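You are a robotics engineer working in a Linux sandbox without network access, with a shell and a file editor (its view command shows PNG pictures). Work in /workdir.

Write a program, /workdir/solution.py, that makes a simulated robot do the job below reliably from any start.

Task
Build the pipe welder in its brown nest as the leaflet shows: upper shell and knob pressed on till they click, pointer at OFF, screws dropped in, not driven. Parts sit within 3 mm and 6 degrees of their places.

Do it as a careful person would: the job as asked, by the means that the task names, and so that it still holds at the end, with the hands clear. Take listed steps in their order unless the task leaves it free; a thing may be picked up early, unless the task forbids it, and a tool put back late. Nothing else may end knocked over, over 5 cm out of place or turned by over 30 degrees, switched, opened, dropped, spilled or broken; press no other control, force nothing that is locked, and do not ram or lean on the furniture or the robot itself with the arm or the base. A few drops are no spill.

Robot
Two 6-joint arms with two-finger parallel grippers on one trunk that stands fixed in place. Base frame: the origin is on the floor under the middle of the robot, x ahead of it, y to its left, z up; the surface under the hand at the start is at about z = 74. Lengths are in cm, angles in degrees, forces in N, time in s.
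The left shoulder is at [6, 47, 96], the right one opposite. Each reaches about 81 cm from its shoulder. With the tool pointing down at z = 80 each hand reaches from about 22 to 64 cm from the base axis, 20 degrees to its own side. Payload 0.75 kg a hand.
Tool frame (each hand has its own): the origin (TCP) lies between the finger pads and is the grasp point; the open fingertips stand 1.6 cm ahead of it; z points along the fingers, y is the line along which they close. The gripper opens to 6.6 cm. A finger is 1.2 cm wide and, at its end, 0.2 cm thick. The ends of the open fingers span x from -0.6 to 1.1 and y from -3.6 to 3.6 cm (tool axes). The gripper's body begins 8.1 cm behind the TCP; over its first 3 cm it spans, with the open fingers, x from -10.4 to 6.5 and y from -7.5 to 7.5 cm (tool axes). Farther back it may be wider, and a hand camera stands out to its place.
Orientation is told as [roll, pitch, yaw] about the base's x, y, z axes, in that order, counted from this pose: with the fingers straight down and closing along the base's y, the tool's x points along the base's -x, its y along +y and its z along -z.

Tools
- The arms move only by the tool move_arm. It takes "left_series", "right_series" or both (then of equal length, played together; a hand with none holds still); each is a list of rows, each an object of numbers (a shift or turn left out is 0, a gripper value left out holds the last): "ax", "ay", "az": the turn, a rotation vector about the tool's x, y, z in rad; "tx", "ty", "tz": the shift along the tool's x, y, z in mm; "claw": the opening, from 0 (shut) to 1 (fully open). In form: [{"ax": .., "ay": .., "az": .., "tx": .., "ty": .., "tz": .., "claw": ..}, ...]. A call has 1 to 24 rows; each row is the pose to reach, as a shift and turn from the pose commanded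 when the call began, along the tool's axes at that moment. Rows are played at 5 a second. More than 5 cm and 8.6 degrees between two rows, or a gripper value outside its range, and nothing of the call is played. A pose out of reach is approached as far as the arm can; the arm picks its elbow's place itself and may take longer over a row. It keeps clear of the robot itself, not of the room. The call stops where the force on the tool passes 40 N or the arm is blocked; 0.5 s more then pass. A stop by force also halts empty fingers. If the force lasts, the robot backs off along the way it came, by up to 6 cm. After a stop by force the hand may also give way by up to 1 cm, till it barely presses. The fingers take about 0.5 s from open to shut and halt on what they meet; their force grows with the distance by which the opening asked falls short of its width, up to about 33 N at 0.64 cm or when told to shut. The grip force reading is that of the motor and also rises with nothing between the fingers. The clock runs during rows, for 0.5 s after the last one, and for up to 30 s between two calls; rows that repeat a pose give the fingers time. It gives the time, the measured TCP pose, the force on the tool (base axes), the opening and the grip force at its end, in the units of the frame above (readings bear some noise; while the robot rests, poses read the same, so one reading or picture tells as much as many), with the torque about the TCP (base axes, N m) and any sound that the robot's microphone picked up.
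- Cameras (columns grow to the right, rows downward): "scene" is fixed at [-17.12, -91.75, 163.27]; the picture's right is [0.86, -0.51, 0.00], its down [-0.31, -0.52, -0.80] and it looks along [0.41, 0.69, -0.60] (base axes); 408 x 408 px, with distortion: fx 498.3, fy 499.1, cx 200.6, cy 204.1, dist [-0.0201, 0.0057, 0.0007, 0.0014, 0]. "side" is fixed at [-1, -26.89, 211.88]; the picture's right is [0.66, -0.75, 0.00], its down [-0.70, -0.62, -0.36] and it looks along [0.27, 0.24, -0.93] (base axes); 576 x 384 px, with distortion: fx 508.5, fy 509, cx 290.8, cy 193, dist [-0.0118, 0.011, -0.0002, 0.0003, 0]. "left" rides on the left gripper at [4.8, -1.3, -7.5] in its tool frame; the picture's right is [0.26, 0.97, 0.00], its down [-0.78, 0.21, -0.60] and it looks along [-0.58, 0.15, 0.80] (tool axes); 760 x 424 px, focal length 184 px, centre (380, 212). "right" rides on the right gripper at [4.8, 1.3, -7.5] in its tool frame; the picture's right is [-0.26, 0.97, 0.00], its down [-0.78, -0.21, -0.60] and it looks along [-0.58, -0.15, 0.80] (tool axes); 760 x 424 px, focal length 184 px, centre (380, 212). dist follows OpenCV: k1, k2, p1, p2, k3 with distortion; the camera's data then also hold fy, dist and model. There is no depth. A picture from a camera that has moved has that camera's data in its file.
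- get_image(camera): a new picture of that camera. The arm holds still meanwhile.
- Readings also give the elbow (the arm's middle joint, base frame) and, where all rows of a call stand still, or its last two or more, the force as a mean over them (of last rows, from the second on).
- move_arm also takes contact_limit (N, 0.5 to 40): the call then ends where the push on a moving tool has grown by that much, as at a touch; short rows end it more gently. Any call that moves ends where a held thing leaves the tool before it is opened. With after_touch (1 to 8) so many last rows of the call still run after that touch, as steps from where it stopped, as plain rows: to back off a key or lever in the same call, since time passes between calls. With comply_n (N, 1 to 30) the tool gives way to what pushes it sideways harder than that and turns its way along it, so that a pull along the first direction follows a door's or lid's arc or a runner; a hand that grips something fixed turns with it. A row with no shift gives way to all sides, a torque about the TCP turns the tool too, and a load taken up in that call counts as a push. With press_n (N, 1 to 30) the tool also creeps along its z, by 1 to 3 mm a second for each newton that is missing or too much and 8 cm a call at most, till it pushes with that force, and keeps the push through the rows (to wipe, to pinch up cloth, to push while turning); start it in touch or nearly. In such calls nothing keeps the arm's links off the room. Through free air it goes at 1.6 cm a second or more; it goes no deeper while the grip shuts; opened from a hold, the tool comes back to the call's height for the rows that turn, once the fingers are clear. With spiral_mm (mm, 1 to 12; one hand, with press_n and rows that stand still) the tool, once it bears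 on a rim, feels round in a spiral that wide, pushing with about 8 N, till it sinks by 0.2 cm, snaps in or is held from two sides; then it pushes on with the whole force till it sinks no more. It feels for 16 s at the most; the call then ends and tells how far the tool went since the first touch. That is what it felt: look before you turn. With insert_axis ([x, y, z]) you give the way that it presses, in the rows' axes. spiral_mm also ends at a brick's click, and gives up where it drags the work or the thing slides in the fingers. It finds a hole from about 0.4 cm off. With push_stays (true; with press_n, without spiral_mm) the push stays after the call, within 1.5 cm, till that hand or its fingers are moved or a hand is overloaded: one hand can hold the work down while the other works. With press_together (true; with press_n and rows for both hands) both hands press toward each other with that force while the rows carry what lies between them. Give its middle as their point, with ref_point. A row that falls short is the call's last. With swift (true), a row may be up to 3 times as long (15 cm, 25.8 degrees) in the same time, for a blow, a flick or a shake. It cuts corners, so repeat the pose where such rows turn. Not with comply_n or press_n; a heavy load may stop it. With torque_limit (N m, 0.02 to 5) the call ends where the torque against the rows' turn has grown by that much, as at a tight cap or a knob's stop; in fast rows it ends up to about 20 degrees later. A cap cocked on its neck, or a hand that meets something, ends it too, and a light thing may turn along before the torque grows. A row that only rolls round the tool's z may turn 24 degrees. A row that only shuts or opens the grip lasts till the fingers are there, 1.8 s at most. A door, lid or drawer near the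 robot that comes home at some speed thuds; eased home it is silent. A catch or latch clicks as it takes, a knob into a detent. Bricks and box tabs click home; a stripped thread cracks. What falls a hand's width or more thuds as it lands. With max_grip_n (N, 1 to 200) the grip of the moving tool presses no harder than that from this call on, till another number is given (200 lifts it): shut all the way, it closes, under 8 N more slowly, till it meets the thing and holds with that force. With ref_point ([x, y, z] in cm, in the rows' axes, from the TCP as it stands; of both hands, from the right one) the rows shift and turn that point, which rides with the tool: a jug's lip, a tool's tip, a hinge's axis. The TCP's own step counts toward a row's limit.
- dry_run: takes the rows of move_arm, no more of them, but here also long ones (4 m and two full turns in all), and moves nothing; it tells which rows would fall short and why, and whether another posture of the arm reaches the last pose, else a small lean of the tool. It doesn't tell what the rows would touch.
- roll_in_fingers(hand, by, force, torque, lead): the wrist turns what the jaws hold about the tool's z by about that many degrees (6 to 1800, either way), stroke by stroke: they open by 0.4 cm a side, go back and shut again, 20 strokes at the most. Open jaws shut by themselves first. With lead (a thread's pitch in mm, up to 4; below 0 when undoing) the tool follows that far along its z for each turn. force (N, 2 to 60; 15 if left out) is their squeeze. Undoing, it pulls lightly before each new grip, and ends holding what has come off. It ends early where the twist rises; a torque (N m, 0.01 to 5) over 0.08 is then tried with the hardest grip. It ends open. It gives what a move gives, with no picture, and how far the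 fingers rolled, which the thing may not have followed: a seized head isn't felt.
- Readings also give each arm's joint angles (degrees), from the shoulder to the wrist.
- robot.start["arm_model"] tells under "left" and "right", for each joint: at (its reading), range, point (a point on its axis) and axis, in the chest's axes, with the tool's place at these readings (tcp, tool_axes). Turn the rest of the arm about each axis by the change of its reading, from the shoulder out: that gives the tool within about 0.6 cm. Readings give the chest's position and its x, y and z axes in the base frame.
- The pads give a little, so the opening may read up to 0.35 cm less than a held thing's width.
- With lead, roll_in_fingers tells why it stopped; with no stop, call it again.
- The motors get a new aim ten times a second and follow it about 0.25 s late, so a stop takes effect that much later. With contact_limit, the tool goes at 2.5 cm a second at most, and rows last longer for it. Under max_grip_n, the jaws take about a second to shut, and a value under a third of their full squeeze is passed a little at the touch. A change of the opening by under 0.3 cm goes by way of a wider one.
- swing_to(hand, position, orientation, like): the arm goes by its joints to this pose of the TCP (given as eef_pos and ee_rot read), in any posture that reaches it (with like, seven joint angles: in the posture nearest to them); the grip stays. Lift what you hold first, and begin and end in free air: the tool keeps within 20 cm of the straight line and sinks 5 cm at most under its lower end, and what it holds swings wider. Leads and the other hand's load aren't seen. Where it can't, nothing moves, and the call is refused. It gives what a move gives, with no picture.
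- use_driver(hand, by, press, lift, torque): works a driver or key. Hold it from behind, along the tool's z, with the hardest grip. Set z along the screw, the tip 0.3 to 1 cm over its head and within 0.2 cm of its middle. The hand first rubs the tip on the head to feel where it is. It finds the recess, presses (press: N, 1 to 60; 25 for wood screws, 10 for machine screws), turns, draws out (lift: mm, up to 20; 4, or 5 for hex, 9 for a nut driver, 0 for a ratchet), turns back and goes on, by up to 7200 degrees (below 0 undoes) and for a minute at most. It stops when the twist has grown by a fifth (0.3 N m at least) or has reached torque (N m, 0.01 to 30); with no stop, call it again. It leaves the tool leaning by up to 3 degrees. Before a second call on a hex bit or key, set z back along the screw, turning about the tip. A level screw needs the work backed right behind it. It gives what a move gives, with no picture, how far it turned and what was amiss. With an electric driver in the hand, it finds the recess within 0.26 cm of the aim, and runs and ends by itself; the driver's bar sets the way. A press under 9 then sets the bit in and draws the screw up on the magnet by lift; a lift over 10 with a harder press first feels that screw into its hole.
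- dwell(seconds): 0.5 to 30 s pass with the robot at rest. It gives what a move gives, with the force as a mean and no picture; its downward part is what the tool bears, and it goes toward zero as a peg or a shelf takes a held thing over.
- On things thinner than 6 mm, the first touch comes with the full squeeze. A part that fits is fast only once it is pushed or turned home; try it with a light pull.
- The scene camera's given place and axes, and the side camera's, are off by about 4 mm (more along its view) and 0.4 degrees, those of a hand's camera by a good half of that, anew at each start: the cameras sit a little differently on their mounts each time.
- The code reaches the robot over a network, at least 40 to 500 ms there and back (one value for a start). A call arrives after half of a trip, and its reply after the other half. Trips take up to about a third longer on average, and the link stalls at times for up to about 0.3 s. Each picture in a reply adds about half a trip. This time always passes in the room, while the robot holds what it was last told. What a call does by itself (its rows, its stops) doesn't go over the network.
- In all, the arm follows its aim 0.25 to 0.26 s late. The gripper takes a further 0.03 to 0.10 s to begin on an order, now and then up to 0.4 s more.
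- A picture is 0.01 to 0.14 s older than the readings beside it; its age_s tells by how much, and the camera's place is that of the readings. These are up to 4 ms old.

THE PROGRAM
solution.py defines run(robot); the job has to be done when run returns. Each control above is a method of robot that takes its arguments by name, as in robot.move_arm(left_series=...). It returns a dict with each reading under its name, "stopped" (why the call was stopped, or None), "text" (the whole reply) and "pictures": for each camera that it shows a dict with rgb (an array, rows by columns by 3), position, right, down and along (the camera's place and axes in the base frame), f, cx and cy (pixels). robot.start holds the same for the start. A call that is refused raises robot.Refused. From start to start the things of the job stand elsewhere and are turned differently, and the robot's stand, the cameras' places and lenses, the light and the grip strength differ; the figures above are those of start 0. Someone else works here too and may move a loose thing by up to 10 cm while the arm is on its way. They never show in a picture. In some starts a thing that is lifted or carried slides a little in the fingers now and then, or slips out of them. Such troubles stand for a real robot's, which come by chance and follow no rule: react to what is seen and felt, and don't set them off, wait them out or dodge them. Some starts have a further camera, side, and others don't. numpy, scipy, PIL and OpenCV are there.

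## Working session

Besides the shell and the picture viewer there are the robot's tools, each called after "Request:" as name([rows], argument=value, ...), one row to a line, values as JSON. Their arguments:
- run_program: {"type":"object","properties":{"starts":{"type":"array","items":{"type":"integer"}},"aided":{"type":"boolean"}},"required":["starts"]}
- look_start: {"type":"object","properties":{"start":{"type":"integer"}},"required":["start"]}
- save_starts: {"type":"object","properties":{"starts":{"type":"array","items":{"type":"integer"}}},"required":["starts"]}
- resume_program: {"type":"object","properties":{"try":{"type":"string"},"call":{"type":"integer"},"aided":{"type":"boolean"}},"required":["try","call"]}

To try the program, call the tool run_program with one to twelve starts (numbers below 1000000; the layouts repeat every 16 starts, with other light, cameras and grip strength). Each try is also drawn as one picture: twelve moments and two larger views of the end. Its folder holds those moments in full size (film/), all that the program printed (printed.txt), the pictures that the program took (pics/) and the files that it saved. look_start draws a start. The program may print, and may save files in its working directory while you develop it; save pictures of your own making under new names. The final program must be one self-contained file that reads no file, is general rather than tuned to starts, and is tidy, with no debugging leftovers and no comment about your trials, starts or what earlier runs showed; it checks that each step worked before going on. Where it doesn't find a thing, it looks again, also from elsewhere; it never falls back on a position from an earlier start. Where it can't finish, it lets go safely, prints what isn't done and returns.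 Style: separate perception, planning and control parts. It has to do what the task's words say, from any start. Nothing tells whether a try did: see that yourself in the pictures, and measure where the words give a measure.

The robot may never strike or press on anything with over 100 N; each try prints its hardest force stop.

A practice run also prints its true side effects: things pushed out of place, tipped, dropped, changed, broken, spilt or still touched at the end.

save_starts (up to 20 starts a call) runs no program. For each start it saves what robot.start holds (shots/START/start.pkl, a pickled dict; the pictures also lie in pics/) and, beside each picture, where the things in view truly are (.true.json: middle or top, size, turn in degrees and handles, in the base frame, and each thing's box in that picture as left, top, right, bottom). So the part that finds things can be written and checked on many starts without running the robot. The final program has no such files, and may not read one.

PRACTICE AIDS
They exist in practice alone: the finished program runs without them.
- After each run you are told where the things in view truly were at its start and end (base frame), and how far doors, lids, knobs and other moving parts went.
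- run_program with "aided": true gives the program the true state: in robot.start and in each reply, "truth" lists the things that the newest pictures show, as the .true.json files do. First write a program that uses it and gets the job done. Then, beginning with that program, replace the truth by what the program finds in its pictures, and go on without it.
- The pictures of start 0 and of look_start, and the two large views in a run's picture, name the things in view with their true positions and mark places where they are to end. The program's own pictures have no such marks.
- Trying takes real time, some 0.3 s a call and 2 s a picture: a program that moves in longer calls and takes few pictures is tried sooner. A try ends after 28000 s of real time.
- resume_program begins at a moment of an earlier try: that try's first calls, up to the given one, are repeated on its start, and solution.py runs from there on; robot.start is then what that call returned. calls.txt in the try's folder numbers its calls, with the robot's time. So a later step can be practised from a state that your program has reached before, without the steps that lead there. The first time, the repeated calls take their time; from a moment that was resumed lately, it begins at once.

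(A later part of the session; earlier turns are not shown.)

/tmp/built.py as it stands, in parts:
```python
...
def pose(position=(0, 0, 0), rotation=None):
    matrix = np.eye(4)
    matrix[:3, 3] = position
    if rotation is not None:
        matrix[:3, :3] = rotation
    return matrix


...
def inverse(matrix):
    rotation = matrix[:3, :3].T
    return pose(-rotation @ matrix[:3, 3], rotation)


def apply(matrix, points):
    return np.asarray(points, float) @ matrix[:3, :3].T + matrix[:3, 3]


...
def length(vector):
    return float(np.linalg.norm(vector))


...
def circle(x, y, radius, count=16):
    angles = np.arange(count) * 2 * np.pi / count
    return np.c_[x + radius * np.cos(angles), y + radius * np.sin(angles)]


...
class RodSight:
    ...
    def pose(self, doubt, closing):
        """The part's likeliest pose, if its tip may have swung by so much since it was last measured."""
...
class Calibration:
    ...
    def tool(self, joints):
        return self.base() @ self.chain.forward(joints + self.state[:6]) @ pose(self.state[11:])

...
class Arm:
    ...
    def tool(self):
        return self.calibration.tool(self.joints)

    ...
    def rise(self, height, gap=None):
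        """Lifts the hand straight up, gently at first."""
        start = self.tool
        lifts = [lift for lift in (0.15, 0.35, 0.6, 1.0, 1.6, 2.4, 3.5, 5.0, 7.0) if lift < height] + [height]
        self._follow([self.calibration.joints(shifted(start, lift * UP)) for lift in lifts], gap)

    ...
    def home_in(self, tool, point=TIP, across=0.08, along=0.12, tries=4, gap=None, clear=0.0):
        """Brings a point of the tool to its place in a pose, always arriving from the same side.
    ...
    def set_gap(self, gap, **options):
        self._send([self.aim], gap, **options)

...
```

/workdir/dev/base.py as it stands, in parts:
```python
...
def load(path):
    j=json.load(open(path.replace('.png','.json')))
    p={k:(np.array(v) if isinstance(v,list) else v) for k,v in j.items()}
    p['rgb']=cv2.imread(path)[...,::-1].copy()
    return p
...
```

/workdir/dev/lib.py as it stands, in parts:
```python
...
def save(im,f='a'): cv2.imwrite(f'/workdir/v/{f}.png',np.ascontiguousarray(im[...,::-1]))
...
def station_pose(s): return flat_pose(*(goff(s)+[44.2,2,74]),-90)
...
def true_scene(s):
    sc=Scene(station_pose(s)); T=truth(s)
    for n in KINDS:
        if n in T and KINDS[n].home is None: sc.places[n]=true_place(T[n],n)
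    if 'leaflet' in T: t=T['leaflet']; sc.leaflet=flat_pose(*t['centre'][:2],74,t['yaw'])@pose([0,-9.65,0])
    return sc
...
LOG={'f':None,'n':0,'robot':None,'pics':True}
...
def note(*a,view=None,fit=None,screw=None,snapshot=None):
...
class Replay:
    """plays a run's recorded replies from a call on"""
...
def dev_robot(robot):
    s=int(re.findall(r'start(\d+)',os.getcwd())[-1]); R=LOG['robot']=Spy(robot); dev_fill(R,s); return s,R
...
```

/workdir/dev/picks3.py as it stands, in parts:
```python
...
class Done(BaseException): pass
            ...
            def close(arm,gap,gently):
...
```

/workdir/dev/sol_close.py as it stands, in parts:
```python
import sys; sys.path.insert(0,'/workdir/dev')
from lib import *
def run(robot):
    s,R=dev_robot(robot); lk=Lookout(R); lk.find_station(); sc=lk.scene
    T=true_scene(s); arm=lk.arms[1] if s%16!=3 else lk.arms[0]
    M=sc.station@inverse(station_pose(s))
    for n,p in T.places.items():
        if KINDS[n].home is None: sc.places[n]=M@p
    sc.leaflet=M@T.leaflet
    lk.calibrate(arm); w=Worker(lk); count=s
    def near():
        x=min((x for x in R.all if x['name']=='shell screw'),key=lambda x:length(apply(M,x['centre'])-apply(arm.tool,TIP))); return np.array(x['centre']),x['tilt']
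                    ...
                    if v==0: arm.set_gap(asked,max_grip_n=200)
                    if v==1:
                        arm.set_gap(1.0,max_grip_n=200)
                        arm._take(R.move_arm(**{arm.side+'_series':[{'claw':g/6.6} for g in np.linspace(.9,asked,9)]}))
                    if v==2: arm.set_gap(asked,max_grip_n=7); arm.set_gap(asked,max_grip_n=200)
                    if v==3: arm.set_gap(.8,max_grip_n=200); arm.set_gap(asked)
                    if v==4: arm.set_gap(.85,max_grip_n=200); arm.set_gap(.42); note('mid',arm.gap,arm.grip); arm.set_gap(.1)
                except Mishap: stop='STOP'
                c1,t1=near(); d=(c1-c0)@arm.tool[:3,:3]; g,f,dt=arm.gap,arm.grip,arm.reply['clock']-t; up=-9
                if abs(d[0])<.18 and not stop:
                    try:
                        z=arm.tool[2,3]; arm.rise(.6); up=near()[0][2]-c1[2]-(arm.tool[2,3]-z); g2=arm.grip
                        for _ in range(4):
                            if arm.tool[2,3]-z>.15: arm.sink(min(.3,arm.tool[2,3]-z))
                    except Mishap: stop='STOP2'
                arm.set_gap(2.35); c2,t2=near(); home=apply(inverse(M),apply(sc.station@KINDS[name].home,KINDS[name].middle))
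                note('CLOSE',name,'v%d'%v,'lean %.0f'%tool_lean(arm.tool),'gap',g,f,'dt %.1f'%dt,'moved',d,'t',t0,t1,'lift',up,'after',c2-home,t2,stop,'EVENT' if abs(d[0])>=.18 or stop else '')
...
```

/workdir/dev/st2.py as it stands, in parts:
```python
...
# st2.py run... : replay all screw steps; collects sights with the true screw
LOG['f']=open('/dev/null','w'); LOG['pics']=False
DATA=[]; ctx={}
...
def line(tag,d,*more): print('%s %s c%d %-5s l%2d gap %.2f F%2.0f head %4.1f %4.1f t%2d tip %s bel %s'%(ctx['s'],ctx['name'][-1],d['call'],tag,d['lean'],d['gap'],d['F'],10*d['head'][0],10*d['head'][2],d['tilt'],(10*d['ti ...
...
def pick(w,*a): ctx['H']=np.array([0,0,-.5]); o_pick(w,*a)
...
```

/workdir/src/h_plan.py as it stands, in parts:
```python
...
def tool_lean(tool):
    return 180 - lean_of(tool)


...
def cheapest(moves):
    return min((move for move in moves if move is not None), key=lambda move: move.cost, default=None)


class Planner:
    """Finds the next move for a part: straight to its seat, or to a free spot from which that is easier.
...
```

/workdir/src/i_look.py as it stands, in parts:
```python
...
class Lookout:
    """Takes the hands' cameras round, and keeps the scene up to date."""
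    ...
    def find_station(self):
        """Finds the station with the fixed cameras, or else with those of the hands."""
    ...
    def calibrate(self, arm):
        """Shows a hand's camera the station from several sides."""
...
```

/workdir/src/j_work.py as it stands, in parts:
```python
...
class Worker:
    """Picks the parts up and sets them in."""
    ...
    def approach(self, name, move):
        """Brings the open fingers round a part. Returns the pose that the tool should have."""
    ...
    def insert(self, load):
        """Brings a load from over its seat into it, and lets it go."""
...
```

Request:
run_program(starts=[0,1,2,3,4,5,6,7,8,9,10,11], aided=true)

```text
start 0: the program ran to its end; ended at 303 s after 196 calls; force stops 0; side effects: none; picture: runs/027_start0/film.png
truly, at the start (base frame, cm): lower shell middle [32.2, 34.4, 74.9], turned -92.0 degrees; heater unit middle [55.9, 24.5, 75.8], turned 88.0 degrees; green indicator middle [47.7, -21.6, 76.2], turned -90.0 degrees; red indicator middle [47.7, -26.2, 76.2], turned -90.0 degrees; lamp keeper middle [28.6, -10.1, 74.6], turned -45.0 degrees; shaft bush middle [42.8, -27.2, 74.6], turned -102.0 degrees; dial thermostat middle [55.0, -13.7, 76.1], turned -174.0 degrees; terminal block middle [63.6, -31.3, 75.0], turned 81.0 degrees; blue capacitor middle [35.0, -38.5, 75.0], turned -126.0 degrees; rocker switch middle [41.3, -18.4, 74.8], turned -116.0 degrees; mains inlet middle [60.5, -11.7, 74.8], turned 171.0 degrees; mica shield middle [58.4, -33.0, 76.0], turned -90.0 degrees; upper shell middle [34.9, -28.7, 74.9], turned -90.0 degrees; pointer knob middle [52.2, -37.9, 75.4], turned 94.0 degrees; leaflet middle [74.7, 7.3, 87.3], turned -87.0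 degrees
truly, at the end (base frame, cm): lower shell middle [32.2, 34.4, 74.9], turned -92.0 degrees; heater unit middle [55.9, 24.5, 75.8], turned 88.0 degrees; green indicator middle [47.7, -21.6, 76.2], turned -90.0 degrees; red indicator middle [47.7, -26.2, 76.2], turned -90.0 degrees; lamp keeper middle [28.6, -10.1, 74.6], turned -45.0 degrees; shaft bush middle [42.8, -27.2, 74.6], turned -102.0 degrees; dial thermostat middle [55.0, -13.7, 76.1], turned -174.0 degrees; terminal block middle [63.6, -31.3, 75.0], turned 81.0 degrees; blue capacitor middle [35.0, -38.5, 75.0], turned -126.0 degrees; rocker switch middle [41.3, -18.4, 74.8], turned -116.0 degrees; mains inlet middle [60.5, -11.7, 74.8], turned 171.0 degrees; mica shield middle [58.4, -33.0, 76.0], turned -90.0 degrees; shell screw middle [57.7, 9.0, 75.7], turned -90.0 degrees; shell screw middle [57.7, 5.5, 75.7], turned -90.0 degrees; shell screw middle [57.7, 2.0, 75.7], turned -166.0 degrees; shell screw middle [57.7, -1.6, 75.7], turned -150.0 degrees

start 1: the program ran to its end; ended at 432 s after 282 calls; force stops 0; side effects: none; picture: runs/027_start1/film.png
truly, at the start (base frame, cm): lower shell middle [31.7, 28.6, 74.9], turned -90.0 degrees; heater unit middle [48.3, 17.2, 75.8], turned -42.0 degrees; green indicator middle [42.7, -26.6, 76.2], turned -90.0 degrees; red indicator middle [42.7, -31.2, 76.2], turned -90.0 degrees; lamp keeper middle [31.9, -37.4, 74.6], turned -10.0 degrees; shaft bush middle [48.3, -24.5, 75.2], turned 22.0 degrees; dial thermostat middle [58.2, -8.1, 76.1], turned 19.0 degrees; terminal block middle [24.6, -11.0, 75.0], turned -118.0 degrees; blue capacitor middle [58.0, -38.3, 74.4], turned -12.0 degrees; rocker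 switch middle [64.6, -31.5, 74.8], turned -14.0 degrees; mains inlet middle [49.8, -28.5, 75.4], turned 2.0 degrees; mica shield middle [53.4, -38.0, 76.0], turned -90.0 degrees; upper shell middle [28.5, -25.6, 74.9], turned 85.0 degrees; pointer knob middle [45.1, -35.5, 75.4], turned -10.0 degrees; black test plug middle [47.1, -55.0, 74.6], turned -90.0 degrees; leaflet middle [72.6, -1.2, 87.3], turned -89.0 degrees
truly, at the end (base frame, cm): lower shell middle [31.7, 28.6, 74.9], turned -90.0 degrees; heater unit middle [48.3, 17.2, 75.8], turned -42.0 degrees; green indicator middle [42.7, -26.6, 76.2], turned -90.0 degrees; red indicator middle [42.7, -31.2, 76.2], turned -90.0 degrees; lamp keeper middle [31.9, -37.4, 74.6], turned -10.0 degrees; shaft bush middle [48.3, -24.5, 75.2], turned 22.0 degrees; dial thermostat middle [58.2, -8.1, 76.1], turned 19.0 degrees; terminal block middle [24.6, -11.0, 75.0], turned -118.0 degrees; blue capacitor middle [58.0, -38.3, 74.4], turned -12.0 degrees; rocker switch middle [64.6, -31.5, 74.8], turned -14.0 degrees; mains inlet middle [49.8, -28.5, 75.4], turned 2.0 degrees; mica shield middle [53.4, -38.0, 76.0], turned -90.0 degrees; shell screw middle [52.7, 4.0, 75.7], turned -8.0 degrees; shell screw middle [52.7, 0.5, 75.7], turned 180.0 degrees; shell screw middle [52.6, -3.2, 75.9], turned -115.0 degrees; shell screw middle [52.5, -6.7, 76.0], turned -124.0 degrees

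start 2: the program ran to its end; ended at 616 s after 419 calls; force stops 0; side effects: none; picture: runs/027_start2/film.png
truly, at the start (base frame, cm): lower shell middle [30.3, 34.2, 74.9], turned -156.0 degrees; heater unit middle [45.8, 12.2, 75.8], turned 0.0 degrees; green indicator middle [42.7, -26.6, 76.2], turned -90.0 degrees; red indicator middle [42.7, -31.2, 76.2], turned -90.0 degrees; lamp keeper middle [63.0, -34.9, 74.6], turned -105.0 degrees; shaft bush middle [35.9, -23.2, 74.6], turned 17.0 degrees; dial thermostat middle [50.8, -29.1, 76.7], turned 13.0 degrees; terminal block middle [56.3, -20.1, 75.0], turned 28.0 degrees; blue capacitor middle [47.9, -0.7, 75.0], turned -85.0 degrees; rocker switch middle [38.4, -27.8, 74.8], turned -172.0 degrees; mains inlet middle [67.7, -32.4, 74.8], turned -8.0 degrees; mica shield middle [53.4, -38.0, 76.0], turned -90.0 degrees; upper shell middle [28.2, -34.4, 74.9], turned -103.0 degrees; pointer knob middle [47.5, -36.8, 75.4], turned 108.0 degrees
truly, at the end (base frame, cm): lower shell middle [30.3, 34.2, 74.9], turned -156.0 degrees; heater unit middle [45.8, 12.2, 75.8], turned 0.0 degrees; green indicator middle [42.7, -26.6, 76.2], turned -90.0 degrees; red indicator middle [42.7, -31.2, 76.2], turned -90.0 degrees; lamp keeper middle [63.0, -34.9, 74.6], turned -105.0 degrees; shaft bush middle [35.9, -23.2, 74.6], turned 17.0 degrees; dial thermostat middle [50.8, -29.1, 76.7], turned 13.0 degrees; terminal block middle [56.3, -20.1, 75.0], turned 28.0 degrees; blue capacitor middle [47.9, -0.7, 75.0], turned -85.0 degrees; rocker switch middle [38.4, -27.8, 74.8], turned -172.0 degrees; mains inlet middle [67.7, -32.4, 74.8], turned -8.0 degrees; mica shield middle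 [53.4, -38.0, 76.0], turned -90.0 degrees; shell screw middle [52.7, 4.0, 75.7], turned -134.0 degrees; shell screw middle [52.7, 0.5, 75.7], turned -90.0 degrees; shell screw middle [52.7, -3.0, 75.7], turned -87.0 degrees; shell screw middle [52.7, -6.6, 75.7], turned 18.0 degrees

start 3: the program ran to its end; ended at 700 s after 429 calls; force stops 0; side effects: none; picture: runs/027_start3/film.png
truly, at the start (base frame, cm): lower shell middle [30.7, 33.2, 74.9], turned -100.0 degrees; heater unit middle [48.5, 28.9, 76.0], turned 105.0 degrees; green indicator middle [42.7, -16.6, 76.2], turned -90.0 degrees; red indicator middle [42.7, -21.2, 76.2], turned -90.0 degrees; lamp keeper middle [23.2, -2.0, 74.6], turned -72.0 degrees; shaft bush middle [47.6, 6.2, 74.6], turned -27.0 degrees; dial thermostat middle [47.8, -22.5, 76.7], turned 51.0 degrees; terminal block middle [57.5, -6.9, 75.0], turned -38.0 degrees; blue capacitor middle [35.6, -29.9, 75.0], turned 140.0 degrees; rocker switch middle [65.0, -21.0, 74.8], turned -8.0 degrees; mains inlet middle [53.1, -10.1, 74.8], turned 12.0 degrees; mica shield middle [53.4, -28.0, 76.0], turned -90.0 degrees; upper shell middle [29.2, -17.6, 74.9], turned -100.0 degrees; pointer knob middle [44.6, -27.6, 75.4], turned -97.0 degrees; leaflet middle [72.1, 8.5, 87.3], turned -86.0 degrees
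truly, at the end (base frame, cm): lower shell middle [30.7, 33.2, 74.9], turned -100.0 degrees; heater unit middle [48.5, 28.9, 76.0], turned 105.0 degrees; lamp keeper middle [23.2, -2.0, 74.6], turned -72.0 degrees; shaft bush middle [47.6, 6.2, 74.6], turned -27.0 degrees; dial thermostat middle [47.8, -22.5, 76.7], turned 51.0 degrees; terminal block middle [57.5, -6.9, 75.0], turned -38.0 degrees; blue capacitor middle [35.6, -29.9, 75.0], turned 140.0 degrees; rocker switch middle [65.0, -21.0, 74.8], turned -8.0 degrees; mains inlet middle [53.1, -10.1, 74.8], turned 12.0 degrees; mica shield middle [53.4, -28.0, 76.0], turned -90.0 degrees; shell screw middle [52.9, 13.8, 76.6], turned -55.0 degrees; upper shell middle [29.2, -17.6, 74.9], turned -100.0 degrees; pointer knob middle [44.6, -27.6, 75.4], turned -97.0 degrees; leaflet middle [72.1, 8.5, 87.3], turned -86.0 degrees; black test lead middle [33.7, -47.6, 74.2]; green test lead middle [33.7, -58.4, 74.2]

start 4: the program ran to its end; ended at 718 s after 482 calls; force stops 0; side effects: none; picture: runs/027_start4/film.png
truly, at the start (base frame, cm): lower shell middle [34.2, 28.7, 74.9], turned -173.0 degrees; heater unit middle [54.2, 30.2, 76.1], turned -12.0 degrees; lamp keeper middle [32.3, -11.8, 74.6], turned 73.0 degrees; shaft bush middle [52.3, -36.7, 75.2], turned -106.0 degrees; dial thermostat middle [54.1, -29.6, 76.7], turned 165.0 degrees; terminal block middle [54.1, -21.4, 75.0], turned -92.0 degrees; blue capacitor middle [66.3, -30.9, 75.0], turned -29.0 degrees; rocker switch middle [75.3, -32.5, 74.8], turned -171.0 degrees; mains inlet middle [43.3, -31.0, 74.8], turned 84.0 degrees; mica shield middle [58.4, -38.0, 76.0], turned -90.0 degrees; upper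 shell middle [34.1, -30.9, 74.9], turned -89.0 degrees; pointer knob middle [41.1, -42.7, 74.8], turned -174.0 degrees
truly, at the end (base frame, cm): lower shell middle [34.2, 28.7, 74.9], turned -173.0 degrees; heater unit middle [54.2, 30.2, 76.1], turned -12.0 degrees; lamp keeper middle [32.3, -11.8, 74.6], turned 73.0 degrees; shaft bush middle [52.3, -36.7, 75.2], turned -106.0 degrees; dial thermostat middle [54.1, -29.6, 76.7], turned 165.0 degrees; terminal block middle [54.1, -21.4, 75.0], turned -92.0 degrees; blue capacitor middle [66.3, -30.9, 75.0], turned -29.0 degrees; rocker switch middle [75.3, -32.5, 74.8], turned -171.0 degrees; mains inlet middle [43.3, -31.0, 74.8], turned 84.0 degrees; mica shield middle [58.4, -38.0, 76.0], turned -90.0 degrees; shell screw middle [57.7, 4.0, 75.7], turned -61.0 degrees; shell screw middle [57.7, 0.5, 75.7], turned -121.0 degrees; shell screw middle [57.7, -3.0, 75.7], turned -179.0 degrees; shell screw middle [57.7, -6.5, 75.7], turned -172.0 degrees; upper shell middle [34.1, -30.9, 74.9], turned -89.0 degrees; pointer knob middle [41.1, -42.7, 74.8], turned -174.0 degrees

start 5: the program ran to its end; ended at 434 s after 257 calls; force stops 0; side effects: none; picture: runs/027_start5/film.png
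truly, at the start (base frame, cm): lower shell middle [33.8, 26.1, 74.9], turned -101.0 degrees; heater unit middle [51.0, 22.3, 75.8], turned 10.0 degrees; green indicator middle [47.7, -26.6, 76.2], turned -90.0 degrees; red indicator middle [47.7, -31.2, 76.2], turned -90.0 degrees; lamp keeper middle [29.6, -16.1, 74.6], turned -95.0 degrees; shaft bush middle [55.4, -27.9, 75.2], turned -151.0 degrees; dial thermostat middle [31.3, -9.9, 76.1], turned -55.0 degrees; terminal block middle [51.6, -25.3, 75.6], turned 110.0 degrees; blue capacitor middle [53.4, -35.1, 75.6], turned 43.0 degrees; rocker switch middle [36.9, -42.8, 74.8], turned 31.0 degrees; mains inlet middle [49.1, -34.9, 75.4], turned -10.0 degrees; mica shield middle [58.4, -38.0, 76.0], turned -90.0 degrees; upper shell middle [32.7, -31.6, 74.9], turned -95.0 degrees; pointer knob middle [54.9, -44.3, 74.8], turned 65.0 degrees; leaflet middle [74.7, -0.1, 87.3], turned -83.0 degrees
truly, at the end (base frame, cm): lower shell middle [33.8, 26.1, 74.9], turned -101.0 degrees; heater unit middle [51.0, 22.3, 75.8], turned 10.0 degrees; green indicator middle [47.7, -26.6, 76.2], turned -90.0 degrees; red indicator middle [47.7, -31.2, 76.2], turned -90.0 degrees; lamp keeper middle [29.6, -16.1, 74.6], turned -95.0 degrees; shaft bush middle [55.4, -27.9, 75.2], turned -151.0 degrees; dial thermostat middle [31.3, -9.9, 76.1], turned -55.0 degrees; terminal block middle [51.6, -25.3, 75.6], turned 110.0 degrees; blue capacitor middle [53.4, -35.1, 75.6], turned 43.0 degrees; rocker switch middle [36.9, -42.8, 74.8], turned 31.0 degrees; mains inlet middle [49.1, -34.9, 75.4], turned -10.0 degrees; mica shield middle [58.4, -38.0, 76.0], turned -90.0 degrees; shell screw middle [57.6, 4.0, 75.9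], turned -46.0 degrees; shell screw middle [57.9, 3.8, 76.6], turned -122.0 degrees; shell screw middle [57.8, -2.8, 75.9], turned -55.0 degrees; shell screw middle [57.9, -6.0, 76.6], turned -119.0 degrees

start 6: the program ran to its end; ended at 755 s after 486 calls; force stops 1, the hardest at 40 N; side effects: none; picture: runs/027_start6/film.png
truly, at the start (base frame, cm): lower shell middle [31.3, 42.9, 74.9], turned 2.0 degrees; heater unit middle [54.7, 29.2, 75.8], turned 83.0 degrees; green indicator middle [42.7, -26.6, 76.2], turned -90.0 degrees; red indicator middle [42.7, -31.2, 76.2], turned -90.0 degrees; lamp keeper middle [50.4, -18.8, 74.6], turned 121.0 degrees; shaft bush middle [62.0, -29.9, 74.6], turned 126.0 degrees; dial thermostat middle [56.6, -18.9, 76.1], turned 59.0 degrees; terminal block middle [46.5, -29.4, 75.6], turned -26.0 degrees; blue capacitor middle [25.9, -22.7, 75.0], turned -132.0 degrees; rocker switch middle [43.2, -23.4, 75.2], turned -30.0 degrees; mains inlet middle [60.8, -34.4, 74.8], turned 5.0 degrees; mica shield middle [53.4, -38.0, 76.0], turned -90.0 degrees; upper shell middle [28.5, -33.3, 74.9], turned -87.0 degrees; pointer knob middle [33.3, -44.3, 74.8], turned -160.0 degrees; leaflet middle [70.6, -2.9, 87.3], turned -89.0 degrees; black test plug middle [47.1, -55.0, 74.6], turned -90.0 degrees
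truly, at the end (base frame, cm): lower shell middle [31.3, 42.9, 74.9], turned 2.0 degrees; heater unit middle [54.7, 29.2, 75.8], turned 83.0 degrees; green indicator middle [42.7, -26.6, 76.2], turned -90.0 degrees; red indicator middle [42.7, -31.2, 76.2], turned -90.0 degrees; lamp keeper middle [50.4, -18.8, 74.6], turned 121.0 degrees; shaft bush middle [62.0, -29.9, 74.6], turned 126.0 degrees; dial thermostat middle [56.6, -18.9, 76.1], turned 59.0 degrees; terminal block middle [46.5, -29.4, 75.6], turned -26.0 degrees; blue capacitor middle [25.9, -22.7, 75.0], turned -132.0 degrees; rocker switch middle [43.2, -23.4, 75.2], turned -30.0 degrees; mains inlet middle [60.8, -34.4, 74.8], turned 5.0 degrees; mica shield middle [53.4, -38.0, 76.0], turned -90.0 degrees; shell screw middle [52.7, 4.0, 75.7], turned -147.0 degrees; shell screw middle [52.7, 0.5, 75.7], turned -104.0 degrees; shell screw middle [52.9, -2.8, 75.9], turned -119.0 degrees; shell screw middle [52.6, -6.5, 75.7], turned -117.0 degrees

start 7: the program ran to its end; ended at 356 s after 221 calls; force stops 0; side effects: none; picture: runs/027_start7/film.png
truly, at the start (base frame, cm): lower shell middle [32.3, 33.8, 74.9], turned -86.0 degrees; heater unit middle [54.5, 36.6, 75.9], turned 124.0 degrees; green indicator middle [47.7, -21.6, 76.2], turned -90.0 degrees; red indicator middle [47.7, -26.2, 76.2], turned -90.0 degrees; lamp keeper middle [31.1, -14.1, 74.6], turned 85.0 degrees; shaft bush middle [66.6, -35.8, 74.6], turned -168.0 degrees; dial thermostat middle [58.3, -14.0, 76.1], turned -2.0 degrees; terminal block middle [53.1, -37.1, 75.6], turned 117.0 degrees; blue capacitor middle [50.5, -32.0, 75.6], turned -141.0 degrees; rocker switch middle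 [28.7, -10.0, 74.8], turned -15.0 degrees; mains inlet middle [57.9, -29.7, 75.4], turned 157.0 degrees; mica shield middle [58.4, -33.0, 76.0], turned -90.0 degrees; upper shell middle [33.9, -27.6, 74.9], turned -85.0 degrees; pointer knob middle [43.6, -34.3, 75.1], turned -125.0 degrees; black test lead middle [38.7, -52.6, 74.2]; black test plug middle [52.1, -50.0, 74.6], turned -90.0 degrees
truly, at the end (base frame, cm): lower shell middle [32.3, 33.8, 74.9], turned -86.0 degrees; heater unit middle [54.5, 36.6, 75.9], turned 124.0 degrees; green indicator middle [47.7, -21.6, 76.2], turned -90.0 degrees; red indicator middle [47.7, -26.2, 76.2], turned -90.0 degrees; lamp keeper middle [31.1, -14.1, 74.6], turned 85.0 degrees; shaft bush middle [66.6, -35.8, 74.6], turned -168.0 degrees; dial thermostat middle [58.3, -14.0, 76.1], turned -2.0 degrees; terminal block middle [53.1, -37.1, 75.6], turned 117.0 degrees; blue capacitor middle [50.5, -32.0, 75.6], turned -141.0 degrees; rocker switch middle [28.7, -10.0, 74.8], turned -15.0 degrees; mains inlet middle [57.9, -29.7, 75.4], turned 157.0 degrees; mica shield middle [58.4, -33.0, 76.0], turned -90.0 degrees; shell screw middle [57.7, 9.0, 75.7], turned -90.0 degrees; shell screw middle [57.5, 4.8, 76.3], turned -54.0 degrees; shell screw middle [57.9, 1.6, 75.8], turned -56.0 degrees; shell screw middle [57.6, -1.8, 75.9], turned -118.0 degrees

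start 8: the program ran to its end; ended at 526 s after 363 calls; force stops 0; side effects: none; picture: runs/027_start8/film.png
truly, at the start (base frame, cm): lower shell middle [30.8, 32.6, 74.9], turned 174.0 degrees; heater unit middle [36.4, 15.2, 75.9], turned 8.0 degrees; green indicator middle [42.7, -36.6, 76.2], turned -90.0 degrees; red indicator middle [42.7, -41.2, 76.2], turned -90.0 degrees; lamp keeper middle [25.5, -29.7, 74.6], turned -149.0 degrees; shaft bush middle [63.3, -46.6, 74.6], turned -110.0 degrees; dial thermostat middle [38.3, -51.1, 76.4], turned 112.0 degrees; terminal block middle [61.8, -31.3, 75.0], turned 74.0 degrees; blue capacitor middle [52.2, -26.8, 75.0], turned 19.0 degrees; rocker switch middle [57.4, -36.9, 75.1], turned -45.0 degrees; mains inlet middle [25.4, -20.0, 74.8], turned 70.0 degrees; mica shield middle [53.4, -48.0, 76.0], turned -90.0 degrees; upper shell middle [29.2, -43.3, 74.9], turned -89.0 degrees; pointer knob middle [47.4, -52.7, 75.4], turned -164.0 degrees; leaflet middle [69.6, -5.0, 87.3], turned -80.0 degrees; black test plug middle [47.1, -65.0, 74.6], turned -90.0 degrees
truly, at the end (base frame, cm): lower shell middle [30.8, 32.6, 74.9], turned 174.0 degrees; heater unit middle [36.4, 15.2, 75.9], turned 8.0 degrees; green indicator middle [42.7, -36.6, 76.2], turned -90.0 degrees; red indicator middle [42.7, -41.2, 76.2], turned -90.0 degrees; lamp keeper middle [25.5, -29.7, 74.6], turned -149.0 degrees; shaft bush middle [63.3, -46.6, 74.6], turned -110.0 degrees; dial thermostat middle [38.3, -51.1, 76.4], turned 112.0 degrees; terminal block middle [61.8, -31.3, 75.0], turned 74.0 degrees; blue capacitor middle [52.2, -26.8, 75.0], turned 19.0 degrees; rocker switch middle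 [57.4, -36.9, 75.1], turned -45.0 degrees; mains inlet middle [25.4, -20.0, 74.8], turned 70.0 degrees; mica shield middle [53.4, -48.0, 76.0], turned -90.0 degrees; shell screw middle [52.7, -6.0, 75.7], turned -105.0 degrees; shell screw middle [52.9, -9.2, 76.1], turned -115.0 degrees; shell screw middle [52.6, -13.0, 75.7], turned -119.0 degrees; shell screw middle [52.9, -16.3, 75.9], turned -72.0 degrees

start 9: the program ran to its end; ended at 908 s after 491 calls; force stops 0; side effects: none; picture: runs/027_start9/film.png
truly, at the start (base frame, cm): lower shell middle [25.8, 23.3, 74.9], turned 98.0 degrees; heater unit middle [44.0, 20.0, 75.8], turned 6.0 degrees; green indicator middle [37.7, -31.6, 76.2], turned -90.0 degrees; red indicator middle [37.7, -36.2, 76.2], turned -90.0 degrees; lamp keeper middle [57.3, -37.2, 74.6], turned -140.0 degrees; shaft bush middle [53.4, -47.0, 74.6], turned 39.0 degrees; dial thermostat middle [22.2, -26.3, 76.1], turned 34.0 degrees; terminal block middle [33.5, -44.1, 75.0], turned -177.0 degrees; blue capacitor middle [45.4, -39.0, 75.6], turned 99.0 degrees; rocker switch middle [41.0, -33.5, 75.4], turned 146.0 degrees; mains inlet middle [44.4, -22.4, 74.8], turned 168.0 degrees; mica shield middle [48.4, -43.0, 76.0], turned -90.0 degrees; shell screw middle [47.7, -1.0, 75.7], turned -90.0 degrees; shell screw middle [47.7, -4.5, 75.7], turned -90.0 degrees; upper shell middle [23.4, -40.3, 74.9], turned -101.0 degrees; pointer knob middle [34.8, -49.0, 75.1], turned -22.0 degrees
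truly, at the end (base frame, cm): lower shell middle [25.8, 23.3, 74.9], turned 98.0 degrees; heater unit middle [44.0, 20.0, 75.8], turned 6.0 degrees; green indicator middle [37.7, -31.6, 76.2], turned -90.0 degrees; red indicator middle [37.7, -36.2, 76.2], turned -90.0 degrees; lamp keeper middle [57.3, -37.2, 74.6], turned -140.0 degrees; shaft bush middle [53.4, -47.0, 74.6], turned 39.0 degrees; dial thermostat middle [22.2, -26.3, 76.1], turned 34.0 degrees; terminal block middle [33.5, -44.1, 75.0], turned -177.0 degrees; blue capacitor middle [45.4, -39.0, 75.6], turned 99.0 degrees; rocker switch middle [41.0, -33.5, 75.4], turned 146.0 degrees; mains inlet middle [44.4, -22.4, 74.8], turned 168.0 degrees; mica shield middle [48.4, -43.0, 76.0], turned -90.0 degrees; shell screw middle [47.7, -0.7, 76.6], turned -158.0 degrees; shell screw middle [47.7, -4.5, 75.7], turned 170.0 degrees; shell screw middle [47.7, -8.0, 75.7], turned -101.0 degrees; shell screw middle [47.7, -11.5, 75.7], turned -76.0 degrees

start 10: the program ran to its end; ended at 506 s after 297 calls; force stops 0; side effects: none; picture: runs/027_start10/film.png
truly, at the start (base frame, cm): lower shell middle [33.0, 40.2, 74.9], turned -102.0 degrees; heater unit middle [55.0, 22.7, 75.8], turned -65.0 degrees; green indicator middle [47.7, -21.6, 76.2], turned -90.0 degrees; red indicator middle [47.7, -26.2, 76.2], turned -90.0 degrees; lamp keeper middle [61.5, -12.2, 74.6], turned 168.0 degrees; shaft bush middle [62.9, -22.2, 74.6], turned -85.0 degrees; dial thermostat middle [53.5, -22.8, 76.7], turned -152.0 degrees; terminal block middle [51.4, -37.5, 75.6], turned -27.0 degrees; blue capacitor middle [55.0, -39.8, 74.4], turned 91.0 degrees; rocker switch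 middle [67.8, -37.8, 74.8], turned -177.0 degrees; mains inlet middle [30.3, -5.6, 74.8], turned -99.0 degrees; mica shield middle [58.4, -33.0, 76.0], turned -90.0 degrees; upper shell middle [34.0, -29.4, 74.9], turned -94.0 degrees; pointer knob middle [46.9, -31.0, 75.4], turned -126.0 degrees
truly, at the end (base frame, cm): lower shell middle [33.0, 40.2, 74.9], turned -102.0 degrees; heater unit middle [55.0, 22.7, 75.8], turned -65.0 degrees; green indicator middle [47.7, -21.6, 76.2], turned -90.0 degrees; red indicator middle [47.7, -26.2, 76.2], turned -90.0 degrees; lamp keeper middle [61.5, -12.2, 74.6], turned 168.0 degrees; shaft bush middle [62.9, -22.2, 74.6], turned -85.0 degrees; dial thermostat middle [53.5, -22.8, 76.7], turned -152.0 degrees; terminal block middle [51.4, -37.5, 75.6], turned -27.0 degrees; blue capacitor middle [55.0, -39.8, 74.4], turned 91.0 degrees; rocker switch middle [67.8, -37.8, 74.8], turned -177.0 degrees; mains inlet middle [30.3, -5.6, 74.8], turned -99.0 degrees; mica shield middle [58.4, -33.0, 76.0], turned -90.0 degrees; shell screw middle [57.7, 9.0, 75.7], turned -90.0 degrees; shell screw middle [57.7, 5.5, 75.7], turned -90.0 degrees; shell screw middle [57.7, 2.0, 75.7], turned -98.0 degrees; shell screw middle [57.7, -1.5, 75.7], turned -112.0 degrees

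start 11: the program ran to its end; ended at 645 s after 463 calls; force stops 0; side effects: none; picture: runs/027_start11/film.png
truly, at the start (base frame, cm): lower shell middle [30.6, 24.2, 74.9], turned -100.0 degrees; heater unit middle [43.5, 14.9, 76.4], turned 93.0 degrees; green indicator middle [42.7, -31.6, 76.2], turned -90.0 degrees; red indicator middle [42.7, -36.2, 76.2], turned -90.0 degrees; lamp keeper middle [57.6, -47.4, 75.0], turned -89.0 degrees; shaft bush middle [51.0, -19.4, 74.6], turned 139.0 degrees; dial thermostat middle [27.5, -5.8, 76.1], turned 127.0 degrees; terminal block middle [56.6, -36.9, 75.6], turned 118.0 degrees; blue capacitor middle [38.7, -46.2, 75.3], turned 97.0 degrees; rocker switch middle [55.2, -20.1, 74.8], turned 100.0 degrees; mains inlet middle [30.6, -30.1, 74.8], turned 29.0 degrees; mica shield middle [53.4, -43.0, 76.0], turned -90.0 degrees; upper shell middle [29.6, -40.4, 74.9], turned -91.0 degrees; pointer knob middle [38.5, -40.6, 75.1], turned -119.0 degrees; black test plug middle [47.1, -60.0, 74.6], turned -90.0 degrees; leaflet middle [72.4, -8.4, 87.3], turned -102.0 degrees
truly, at the end (base frame, cm): lower shell middle [30.6, 24.2, 74.9], turned -100.0 degrees; heater unit middle [43.5, 14.9, 76.4], turned 93.0 degrees; green indicator middle [42.7, -31.6, 76.2], turned -90.0 degrees; red indicator middle [42.7, -36.2, 76.2], turned -90.0 degrees; lamp keeper middle [57.6, -47.4, 75.0], turned -89.0 degrees; shaft bush middle [51.0, -19.4, 74.6], turned 139.0 degrees; dial thermostat middle [27.5, -5.8, 76.1], turned 127.0 degrees; terminal block middle [56.6, -36.9, 75.6], turned 118.0 degrees; blue capacitor middle [38.7, -46.2, 75.3], turned 97.0 degrees; rocker switch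 middle [55.2, -20.1, 74.8], turned 100.0 degrees; mains inlet middle [30.6, -30.1, 74.8], turned 29.0 degrees; mica shield middle [53.4, -43.0, 76.0], turned -90.0 degrees; shell screw middle [52.7, -1.0, 75.7], turned 117.0 degrees; shell screw middle [52.7, -4.5, 75.7], turned 146.0 degrees; shell screw middle [52.8, -7.6, 75.9], turned -121.0 degrees; shell screw middle [52.7, -11.5, 75.7], turned 104.0 degrees
```

```bash
cd /workdir; for v in 0 1 2 3 4; do echo "v$v n=$(cat runs/027_*/log.txt | grep -c "CLOSE.* v$v ") events=$(cat runs/027_*/log.txt | grep "CLOSE.* v$v " | grep -c EVENT)"; done; grep -h CLOSE runs/027_start4/log.txt | head -15 | cut -c1-190; grep -h "mid" runs/027_*/log.txt | awk '{print $4,$5}' | head -30 | tr '\n' ';'; echo; grep -H EVENT runs/027_*/log.txt | sed 's/runs.027_start//;s/.log.txt//' | cut -c1-190
```

```text
v0 n=87 events=2
v1 n=87 events=1
v2 n=88 events=4
v3 n=87 events=2
v4 n=86 events=7
39 c24 CLOSE screw 5 v0 lean 26 gap 0.47 17.60 dt 1.5 moved [0.00 0.00 0.00] t 0 3 lift 0.06 after [-0.02 0.00 -0.06] 0   
52 c33 CLOSE screw 5 v1 lean 26 gap 0.44 16.40 dt 4.0 moved [0.00 0.00 0.00] t 0 3 lift 0.14 after [-0.02 0.00 -0.06] 0   
67 c43 CLOSE screw 5 v2 lean 26 gap 0.47 17.00 dt 3.8 moved [0.00 0.00 0.00] t 0 2 lift 0.03 after [-0.02 0.00 -0.06] 0   
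79 c52 CLOSE screw 5 v3 lean 26 gap 0.44 14.80 dt 2.6 moved [0.00 0.00 0.00] t 0 4 lift 0.11 after [-0.02 0.00 -0.06] 5   
97 c63 CLOSE screw 5 v4 lean 26 gap 0.53 5.90 dt 7.7 moved [0.00 0.00 0.00] t 5 4 lift 0.06 after [-0.02 0.00 -0.06] 5   
108 c71 CLOSE screw 5 v0 lean 26 gap 0.44 14.40 dt 1.7 moved [-0.04 -0.00 -0.09] t 5 4 lift -0.04 after [-0.02 0.00 -0.06] 0   
120 c80 CLOSE screw 5 v1 lean 26 gap 0.44 17.80 dt 3.9 moved [0.00 0.00 0.00] t 0 0 lift 0.04 after [-0.02 0.00 -0.06] 5   
133 c89 CLOSE screw 5 v2 lean 26 gap 0.44 16.80 dt 3.9 moved [0.00 0.00 0.00] t 5 5 lift 0.04 after [-0.02 0.00 -0.06] 1   
147 c99 CLOSE screw 5 v3 lean 26 gap 0.44 15.20 dt 2.8 moved [0.00 0.00 0.00] t 1 3 lift 0.00 after [-0.02 0.00 -0.06] 0   
165 c110 CLOSE screw 5 v4 lean 26 gap 0.49 4.90 dt 7.7 moved [0.00 0.00 0.00] t 0 2 lift 0.05 after [-0.02 0.00 -0.06] 0   
190 c126 CLOSE screw 4 v0 lean 25 gap 0.47 17.40 dt 1.8 moved [-0.17 -0.00 -0.03] t 0 5 lift 0.08 after [-0.02 -0.00 -0.06] 0   
205 c136 CLOSE screw 4 v1 lean 27 gap 0.44 16.50 dt 4.4 moved [0.00 0.00 0.00] t 0 0 lift 0.02 after [-0.02 -0.00 -0.06] 5   
220 c146 CLOSE screw 4 v2 lean 26 gap 0.47 16.90 dt 3.6 moved [0.00 0.00 0.00] t 5 3 lift 0.01 after [-0.02 -0.00 -0.06] 0   
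233 c156 CLOSE screw 4 v3 lean 26 gap 0.44 14.50 dt 2.3 moved [0.00 0.00 0.00] t 0 5 lift 0.03 after [-0.02 -0.00 -0.06] 1   
251 c167 CLOSE screw 4 v4 lean 26 gap 0.49 3.80 dt 7.6 moved [0.00 0.00 0.00] t 1 4 lift 0.04 after [-0.12 -0.00 -0.06] 5   
0.52 5.70;0.52 6.10;0.49 2.70;0.52 2.50;0.49 4.20;0.51 5.50;0.49 3.30;0.49 4.70;0.49 4.70;0.45 31.40;0.45 29.90;0.43 29.80;0.50 2.70;0.41 32.80;0.49 4.30;0.46 28.40;1.82 0.00;0.48 4.80;0.48 4.20;0.46 28.10;0.48 3.90;0.46 28.20;0.53 5.80;0.50 2.20;0.50 3.60;0.50 2.30;0.50 3.60;0.50 2.10;0.53 4.00;0.50 2.40;
0:173 c110 CLOSE screw 4 v0 lean 32 gap 0.49 14.80 dt 1.3 moved [-0.29 0.01 0.07] t 0 1 lift -9 after [0.18 0.20 0.04] 1  EVENT 
11:56 c38 CLOSE screw 5 v4 lean 0 gap 0.51 2.40 dt 3.3 moved [0.00 0.00 0.00] t 4 4 lift -9 after [-0.12 0.00 -0.06] 4 STOP EVENT 
11:226 c165 CLOSE screw 4 v2 lean 8 gap 0.41 17.20 dt 3.2 moved [0.26 -0.07 -0.14] t 4 1 lift -9 after [-0.12 0.00 -0.06] 5  EVENT 
11:355 c254 CLOSE screw 3 v1 lean 16 gap 0.46 16.30 dt 5.2 moved [-0.30 0.14 -0.02] t 1 3 lift -9 after [0.08 0.30 0.14] 3  EVENT 
3:40 c20 CLOSE screw 5 v4 lean 24 gap 0.51 2.00 dt 2.7 moved [-0.04 0.00 -0.09] t 0 2 lift -9 after [-0.02 -0.00 -0.06] 1 STOP EVENT 
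3:352 c216 CLOSE screw 3 v4 lean 17 gap 0.46 0.80 dt 2.9 moved [0.00 0.00 0.00] t 0 2 lift -9 after [-0.02 -0.00 -0.06] 1 STOP EVENT 
3:554 c342 CLOSE screw 2 v2 lean 8 gap 0.46 11.90 dt 3.7 moved [0.19 0.07 -0.13] t 0 0 lift -9 after [-0.12 0.20 0.04] 1  EVENT 
5:81 c48 CLOSE screw 5 v4 lean 17 gap 0.44 29.90 dt 3.4 moved [0.19 0.01 -0.16] t 1 1 lift -9 after [-0.02 0.00 -0.06] 5  EVENT 
5:431 c256 CLOSE screw 1 v0 lean 47 gap 0.72 20.80 dt 5.8 moved [-0.21 0.18 -0.06] t 4 5 lift -9 after [0.18 -0.10 0.84] 4  EVENT 
6:37 c19 CLOSE screw 5 v2 lean 8 gap 0.44 6.60 dt 2.2 moved [0.00 0.00 0.00] t 0 2 lift -9 after [-0.02 0.00 -0.06] 0 STOP EVENT 
7:85 c51 CLOSE screw 5 v2 lean 25 gap 0.20 0.10 dt 3.7 moved [0.30 -0.15 -0.36] t 1 15 lift -9 after [-0.22 -0.40 0.14] 15 STOP EVENT 
7:250 c157 CLOSE screw 3 v3 lean 42 gap 0.41 33.00 dt 2.0 moved [0.15 -0.15 -0.26] t 0 2 lift -9 after [0.18 -0.40 0.04] 5 STOP2 EVENT 
8:83 c53 CLOSE screw 5 v3 lean 0 gap 0.46 17.50 dt 2.5 moved [-0.32 0.16 -0.20] t 0 13 lift -9 after [0.18 0.30 0.14] 13  EVENT 
8:244 c162 CLOSE screw 3 v4 lean 0 gap 0.51 2.60 dt 2.4 moved [-0.00 -0.00 -0.10] t 3 5 lift -9 after [-0.02 0.00 -0.06] 1 STOP EVENT 
9:111 c57 CLOSE screw 5 v4 lean 0 gap 0.55 3.60 dt 3.2 moved [0.00 0.00 0.00] t 0 5 lift -9 after [-0.02 0.00 -0.06] 5 STOP EVENT 
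9:744 c405 CLOSE screw 2 v4 lean 8 gap 0.44 29.90 dt 4.9 moved [0.20 0.07 -0.13] t 1 2 lift -9 after [-0.02 -0.00 -0.06] 0  EVENT 
```

```bash
cd /workdir/dev && cat > c_close.py <<'EOF'
import lib
from lib import *
LOG['pics']=False; LOG['f']=open('/dev/null','w')
src=open('sol_close.py').read().replace('from lib import *','').replace("s,R=dev_robot(robot)","s,R=robot").replace("c1,t1=near();","c1,t1=near(); REC.append([s,k,rep,v,tool_lean(arm.tool),*(apply(inverse(arm.tool),apply(M,c0)+1.2*UP)-TIP),*((c1-c0)@arm.tool[:3,:3]),arm.gap,arm.grip,t0,t1]);")
REC=[]; exec(src)
for s in range(12):
    try: run((s,Replay('027_start%d'%s)))
    except (SystemExit,StopIteration) as e: print(s,e)
A=np.array(REC); np.save('/tmp/close.npy',A)
EOF
python c_close.py; python - <<'EOF'
import numpy as np,cv2
A=np.load('/tmp/close.npy'); print(A.shape); np.set_printoptions(precision=2,suppress=True,linewidth=160)
ev=np.abs(A[:,8])>=.18
print(A[ev])
print('first closings',(A[:,2]==0).sum(),(ev&(A[:,2]==0)).sum())
for v in range(5): B=A[A[:,3]==v]; print(v,'grip pct',np.percentile(B[:,12],[5,25,50,75,90,97]),'tilt after',B[:,14].mean())
im=np.full((700,700,3),255,np.uint8)
P=lambda x,z:(int(350+x*500),int(650+z*500))
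for x in np.arange(-.6,.61,.2): cv2.line(im,P(x,0),P(x,-1.2),(220,220,220)); cv2.putText(im,'%.1f'%x,P(x,.06),0,.4,(0,0,0))
for z in np.arange(-1.2,.01,.2): cv2.line(im,P(-.6,z),P(.6,z),(220,220,220)); cv2.putText(im,'%.1f'%z,P(-.69,z),0,.4,(0,0,0))
for a,e in zip(A,ev):
    cv2.circle(im,P(a[5],a[7]),5 if e else 3,(0,0,255) if e else (0,160,0) if a[11]<.455 else (255,0,0),-1)
    if e: cv2.line(im,P(a[5],a[7]),P(a[5]+a[8],a[7]+a[10]),(0,0,255))
cv2.imwrite('/workdir/v/a.png',im)
for z0 in np.arange(-1,0,.1):
    B=A[(A[:,7]>z0)&(A[:,7]<=z0+.1)&(A[:,3]!=4)]
    if len(B): print('z %.1f n %d gap %.3f grip %.1f'%(z0,len(B),np.median(B[:,11]),np.median(B[:,12])))
EOF
```

```text
(435, 15)
[[ 0.    4.    4.    0.   32.44  0.01  0.02 -0.59 -0.29  0.01  0.07  0.49 14.8   0.    1.  ]
 [ 3.    2.    3.    2.    8.49  0.01 -0.12 -0.67  0.19  0.07 -0.13  0.46 11.9   0.    0.  ]
 [ 5.    5.    3.    4.   16.61 -0.08  0.03 -0.77  0.19  0.01 -0.16  0.44 29.9   1.    1.  ]
 [ 5.    1.    0.    0.   47.01 -0.1  -0.38 -1.05 -0.21  0.18 -0.06  0.72 20.8   4.    5.  ]
 [ 7.    5.    4.    2.   24.75  0.49 -0.59 -0.63  0.3  -0.15 -0.36  0.2   0.1   1.   15.  ]
 [ 8.    5.    4.    3.    0.3  -0.13  0.07 -0.45 -0.32  0.16 -0.2   0.46 17.5   0.   13.  ]
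 [ 9.    2.    9.    4.    8.23 -0.09 -0.07 -0.66  0.2   0.07 -0.13  0.44 29.9   1.    2.  ]
 [11.    4.    5.    2.    8.32  0.02  0.18 -0.67  0.26 -0.07 -0.14  0.41 17.2   4.    1.  ]
 [11.    3.    4.    1.   16.34  0.01 -0.09 -0.69 -0.3   0.14 -0.02  0.46 16.3   1.    3.  ]]
first closings 54 1
0 grip pct [11.13 13.8  15.7  17.4  19.04 33.14] tilt after 2.4597701149425286
1 grip pct [11.13 13.   16.1  17.3  18.62 20.48] tilt after 2.310344827586207
2 grip pct [11.8  12.9  16.45 18.2  18.93 19.2 ] tilt after 2.7954545454545454
3 grip pct [11.3  14.05 16.4  18.1  32.9  33.24] tilt after 2.67816091954023
4 grip pct [ 2.6   4.12  5.7  30.73 33.05 33.2 ] tilt after 2.6627906976744184
z -1.0 n 2 gap 0.390 grip 10.1
z -0.9 n 18 gap 0.440 grip 13.6
z -0.8 n 67 gap 0.440 grip 16.1
z -0.7 n 94 gap 0.440 grip 16.4
z -0.6 n 102 gap 0.440 grip 16.4
z -0.5 n 37 gap 0.440 grip 16.5
z -0.4 n 20 gap 0.445 grip 16.2
z -0.3 n 2 gap 0.450 grip 14.2
z -0.2 n 3 gap 0.460 grip 11.8
z -0.1 n 1 gap 0.440 grip 17.4
```

View /workdir/v/a.png

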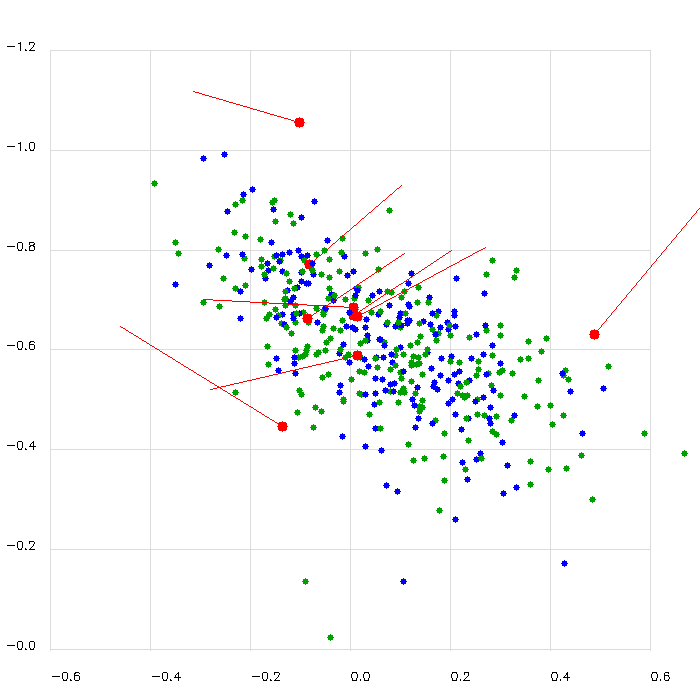

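```bash
cd /workdir && cat > dev/sol_close2.py <<'EOF'
import sys; sys.path.insert(0,'/workdir/dev')
from lib import *
def run(robot):
    s,R=dev_robot(robot); lk=Lookout(R); lk.find_station(); sc=lk.scene; rng=np.random.default_rng(s)
    T=true_scene(s); arm=lk.arms[1] if s%16 not in (3,10) else lk.arms[0]
    M=sc.station@inverse(station_pose(s))
    for n,p in T.places.items():
        if KINDS[n].home is None: sc.places[n]=M@p
    sc.leaflet=M@T.leaflet
    lk.calibrate(arm); w=Worker(lk); done=0
    def near():
        x=min((x for x in R.all if x['name']=='shell screw'),key=lambda x:length(apply(M,x['centre'])-apply(arm.tool,TIP))); return np.array(x['centre']),x['tilt']
    for k in (5,4,3,2,1)[::1 if arm.side=='right' else -1]:
        name='screw %d'%k
        try:
            P=Planner(sc,[arm],name); mv=cheapest(P.pick(arm,g,sc.places[name]) for g in P.grasps)
            if mv is None or done>=110: continue
            tool=w.approach(name,mv); arm.set_gap(1.6)
            for rep in range(36):
                if rep%2==0: arm.home_in(tool@pose([rng.uniform(.1,.55),0,rng.uniform(-.1,.25)]),across=.15,along=.2,gap=1.6,tries=2)
                c0,t0=near(); stop=''; done+=1
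                try: arm.set_gap(.17)
                except Mishap: stop='STOP'
                c1,t1=near(); d=(c1-c0)@arm.tool[:3,:3]; g,f=arm.gap,arm.grip; head=apply(inverse(arm.tool),apply(M,c0)+1.2*UP)-TIP
                arm.set_gap(1.6); c2,t2=near(); home=apply(inverse(M),apply(sc.station@KINDS[name].home,KINDS[name].middle))
                note('CLOSE',s,k,rep,'%.0f'%tool_lean(arm.tool),*head,*d,g,f,t0,t1,length(c2-home),stop,'EVENT' if abs(d[0])>=.18 or stop else '')
                if length(c2-home)>.25 or done>=110: break
            arm.rise(4)
        except Mishap as m:
            note('MISHAP',str(m)); arm.set_gap(2.35); arm.rise(5)
EOF
cp dev/sol_close2.py solution.py
```

```text
(no output)
```

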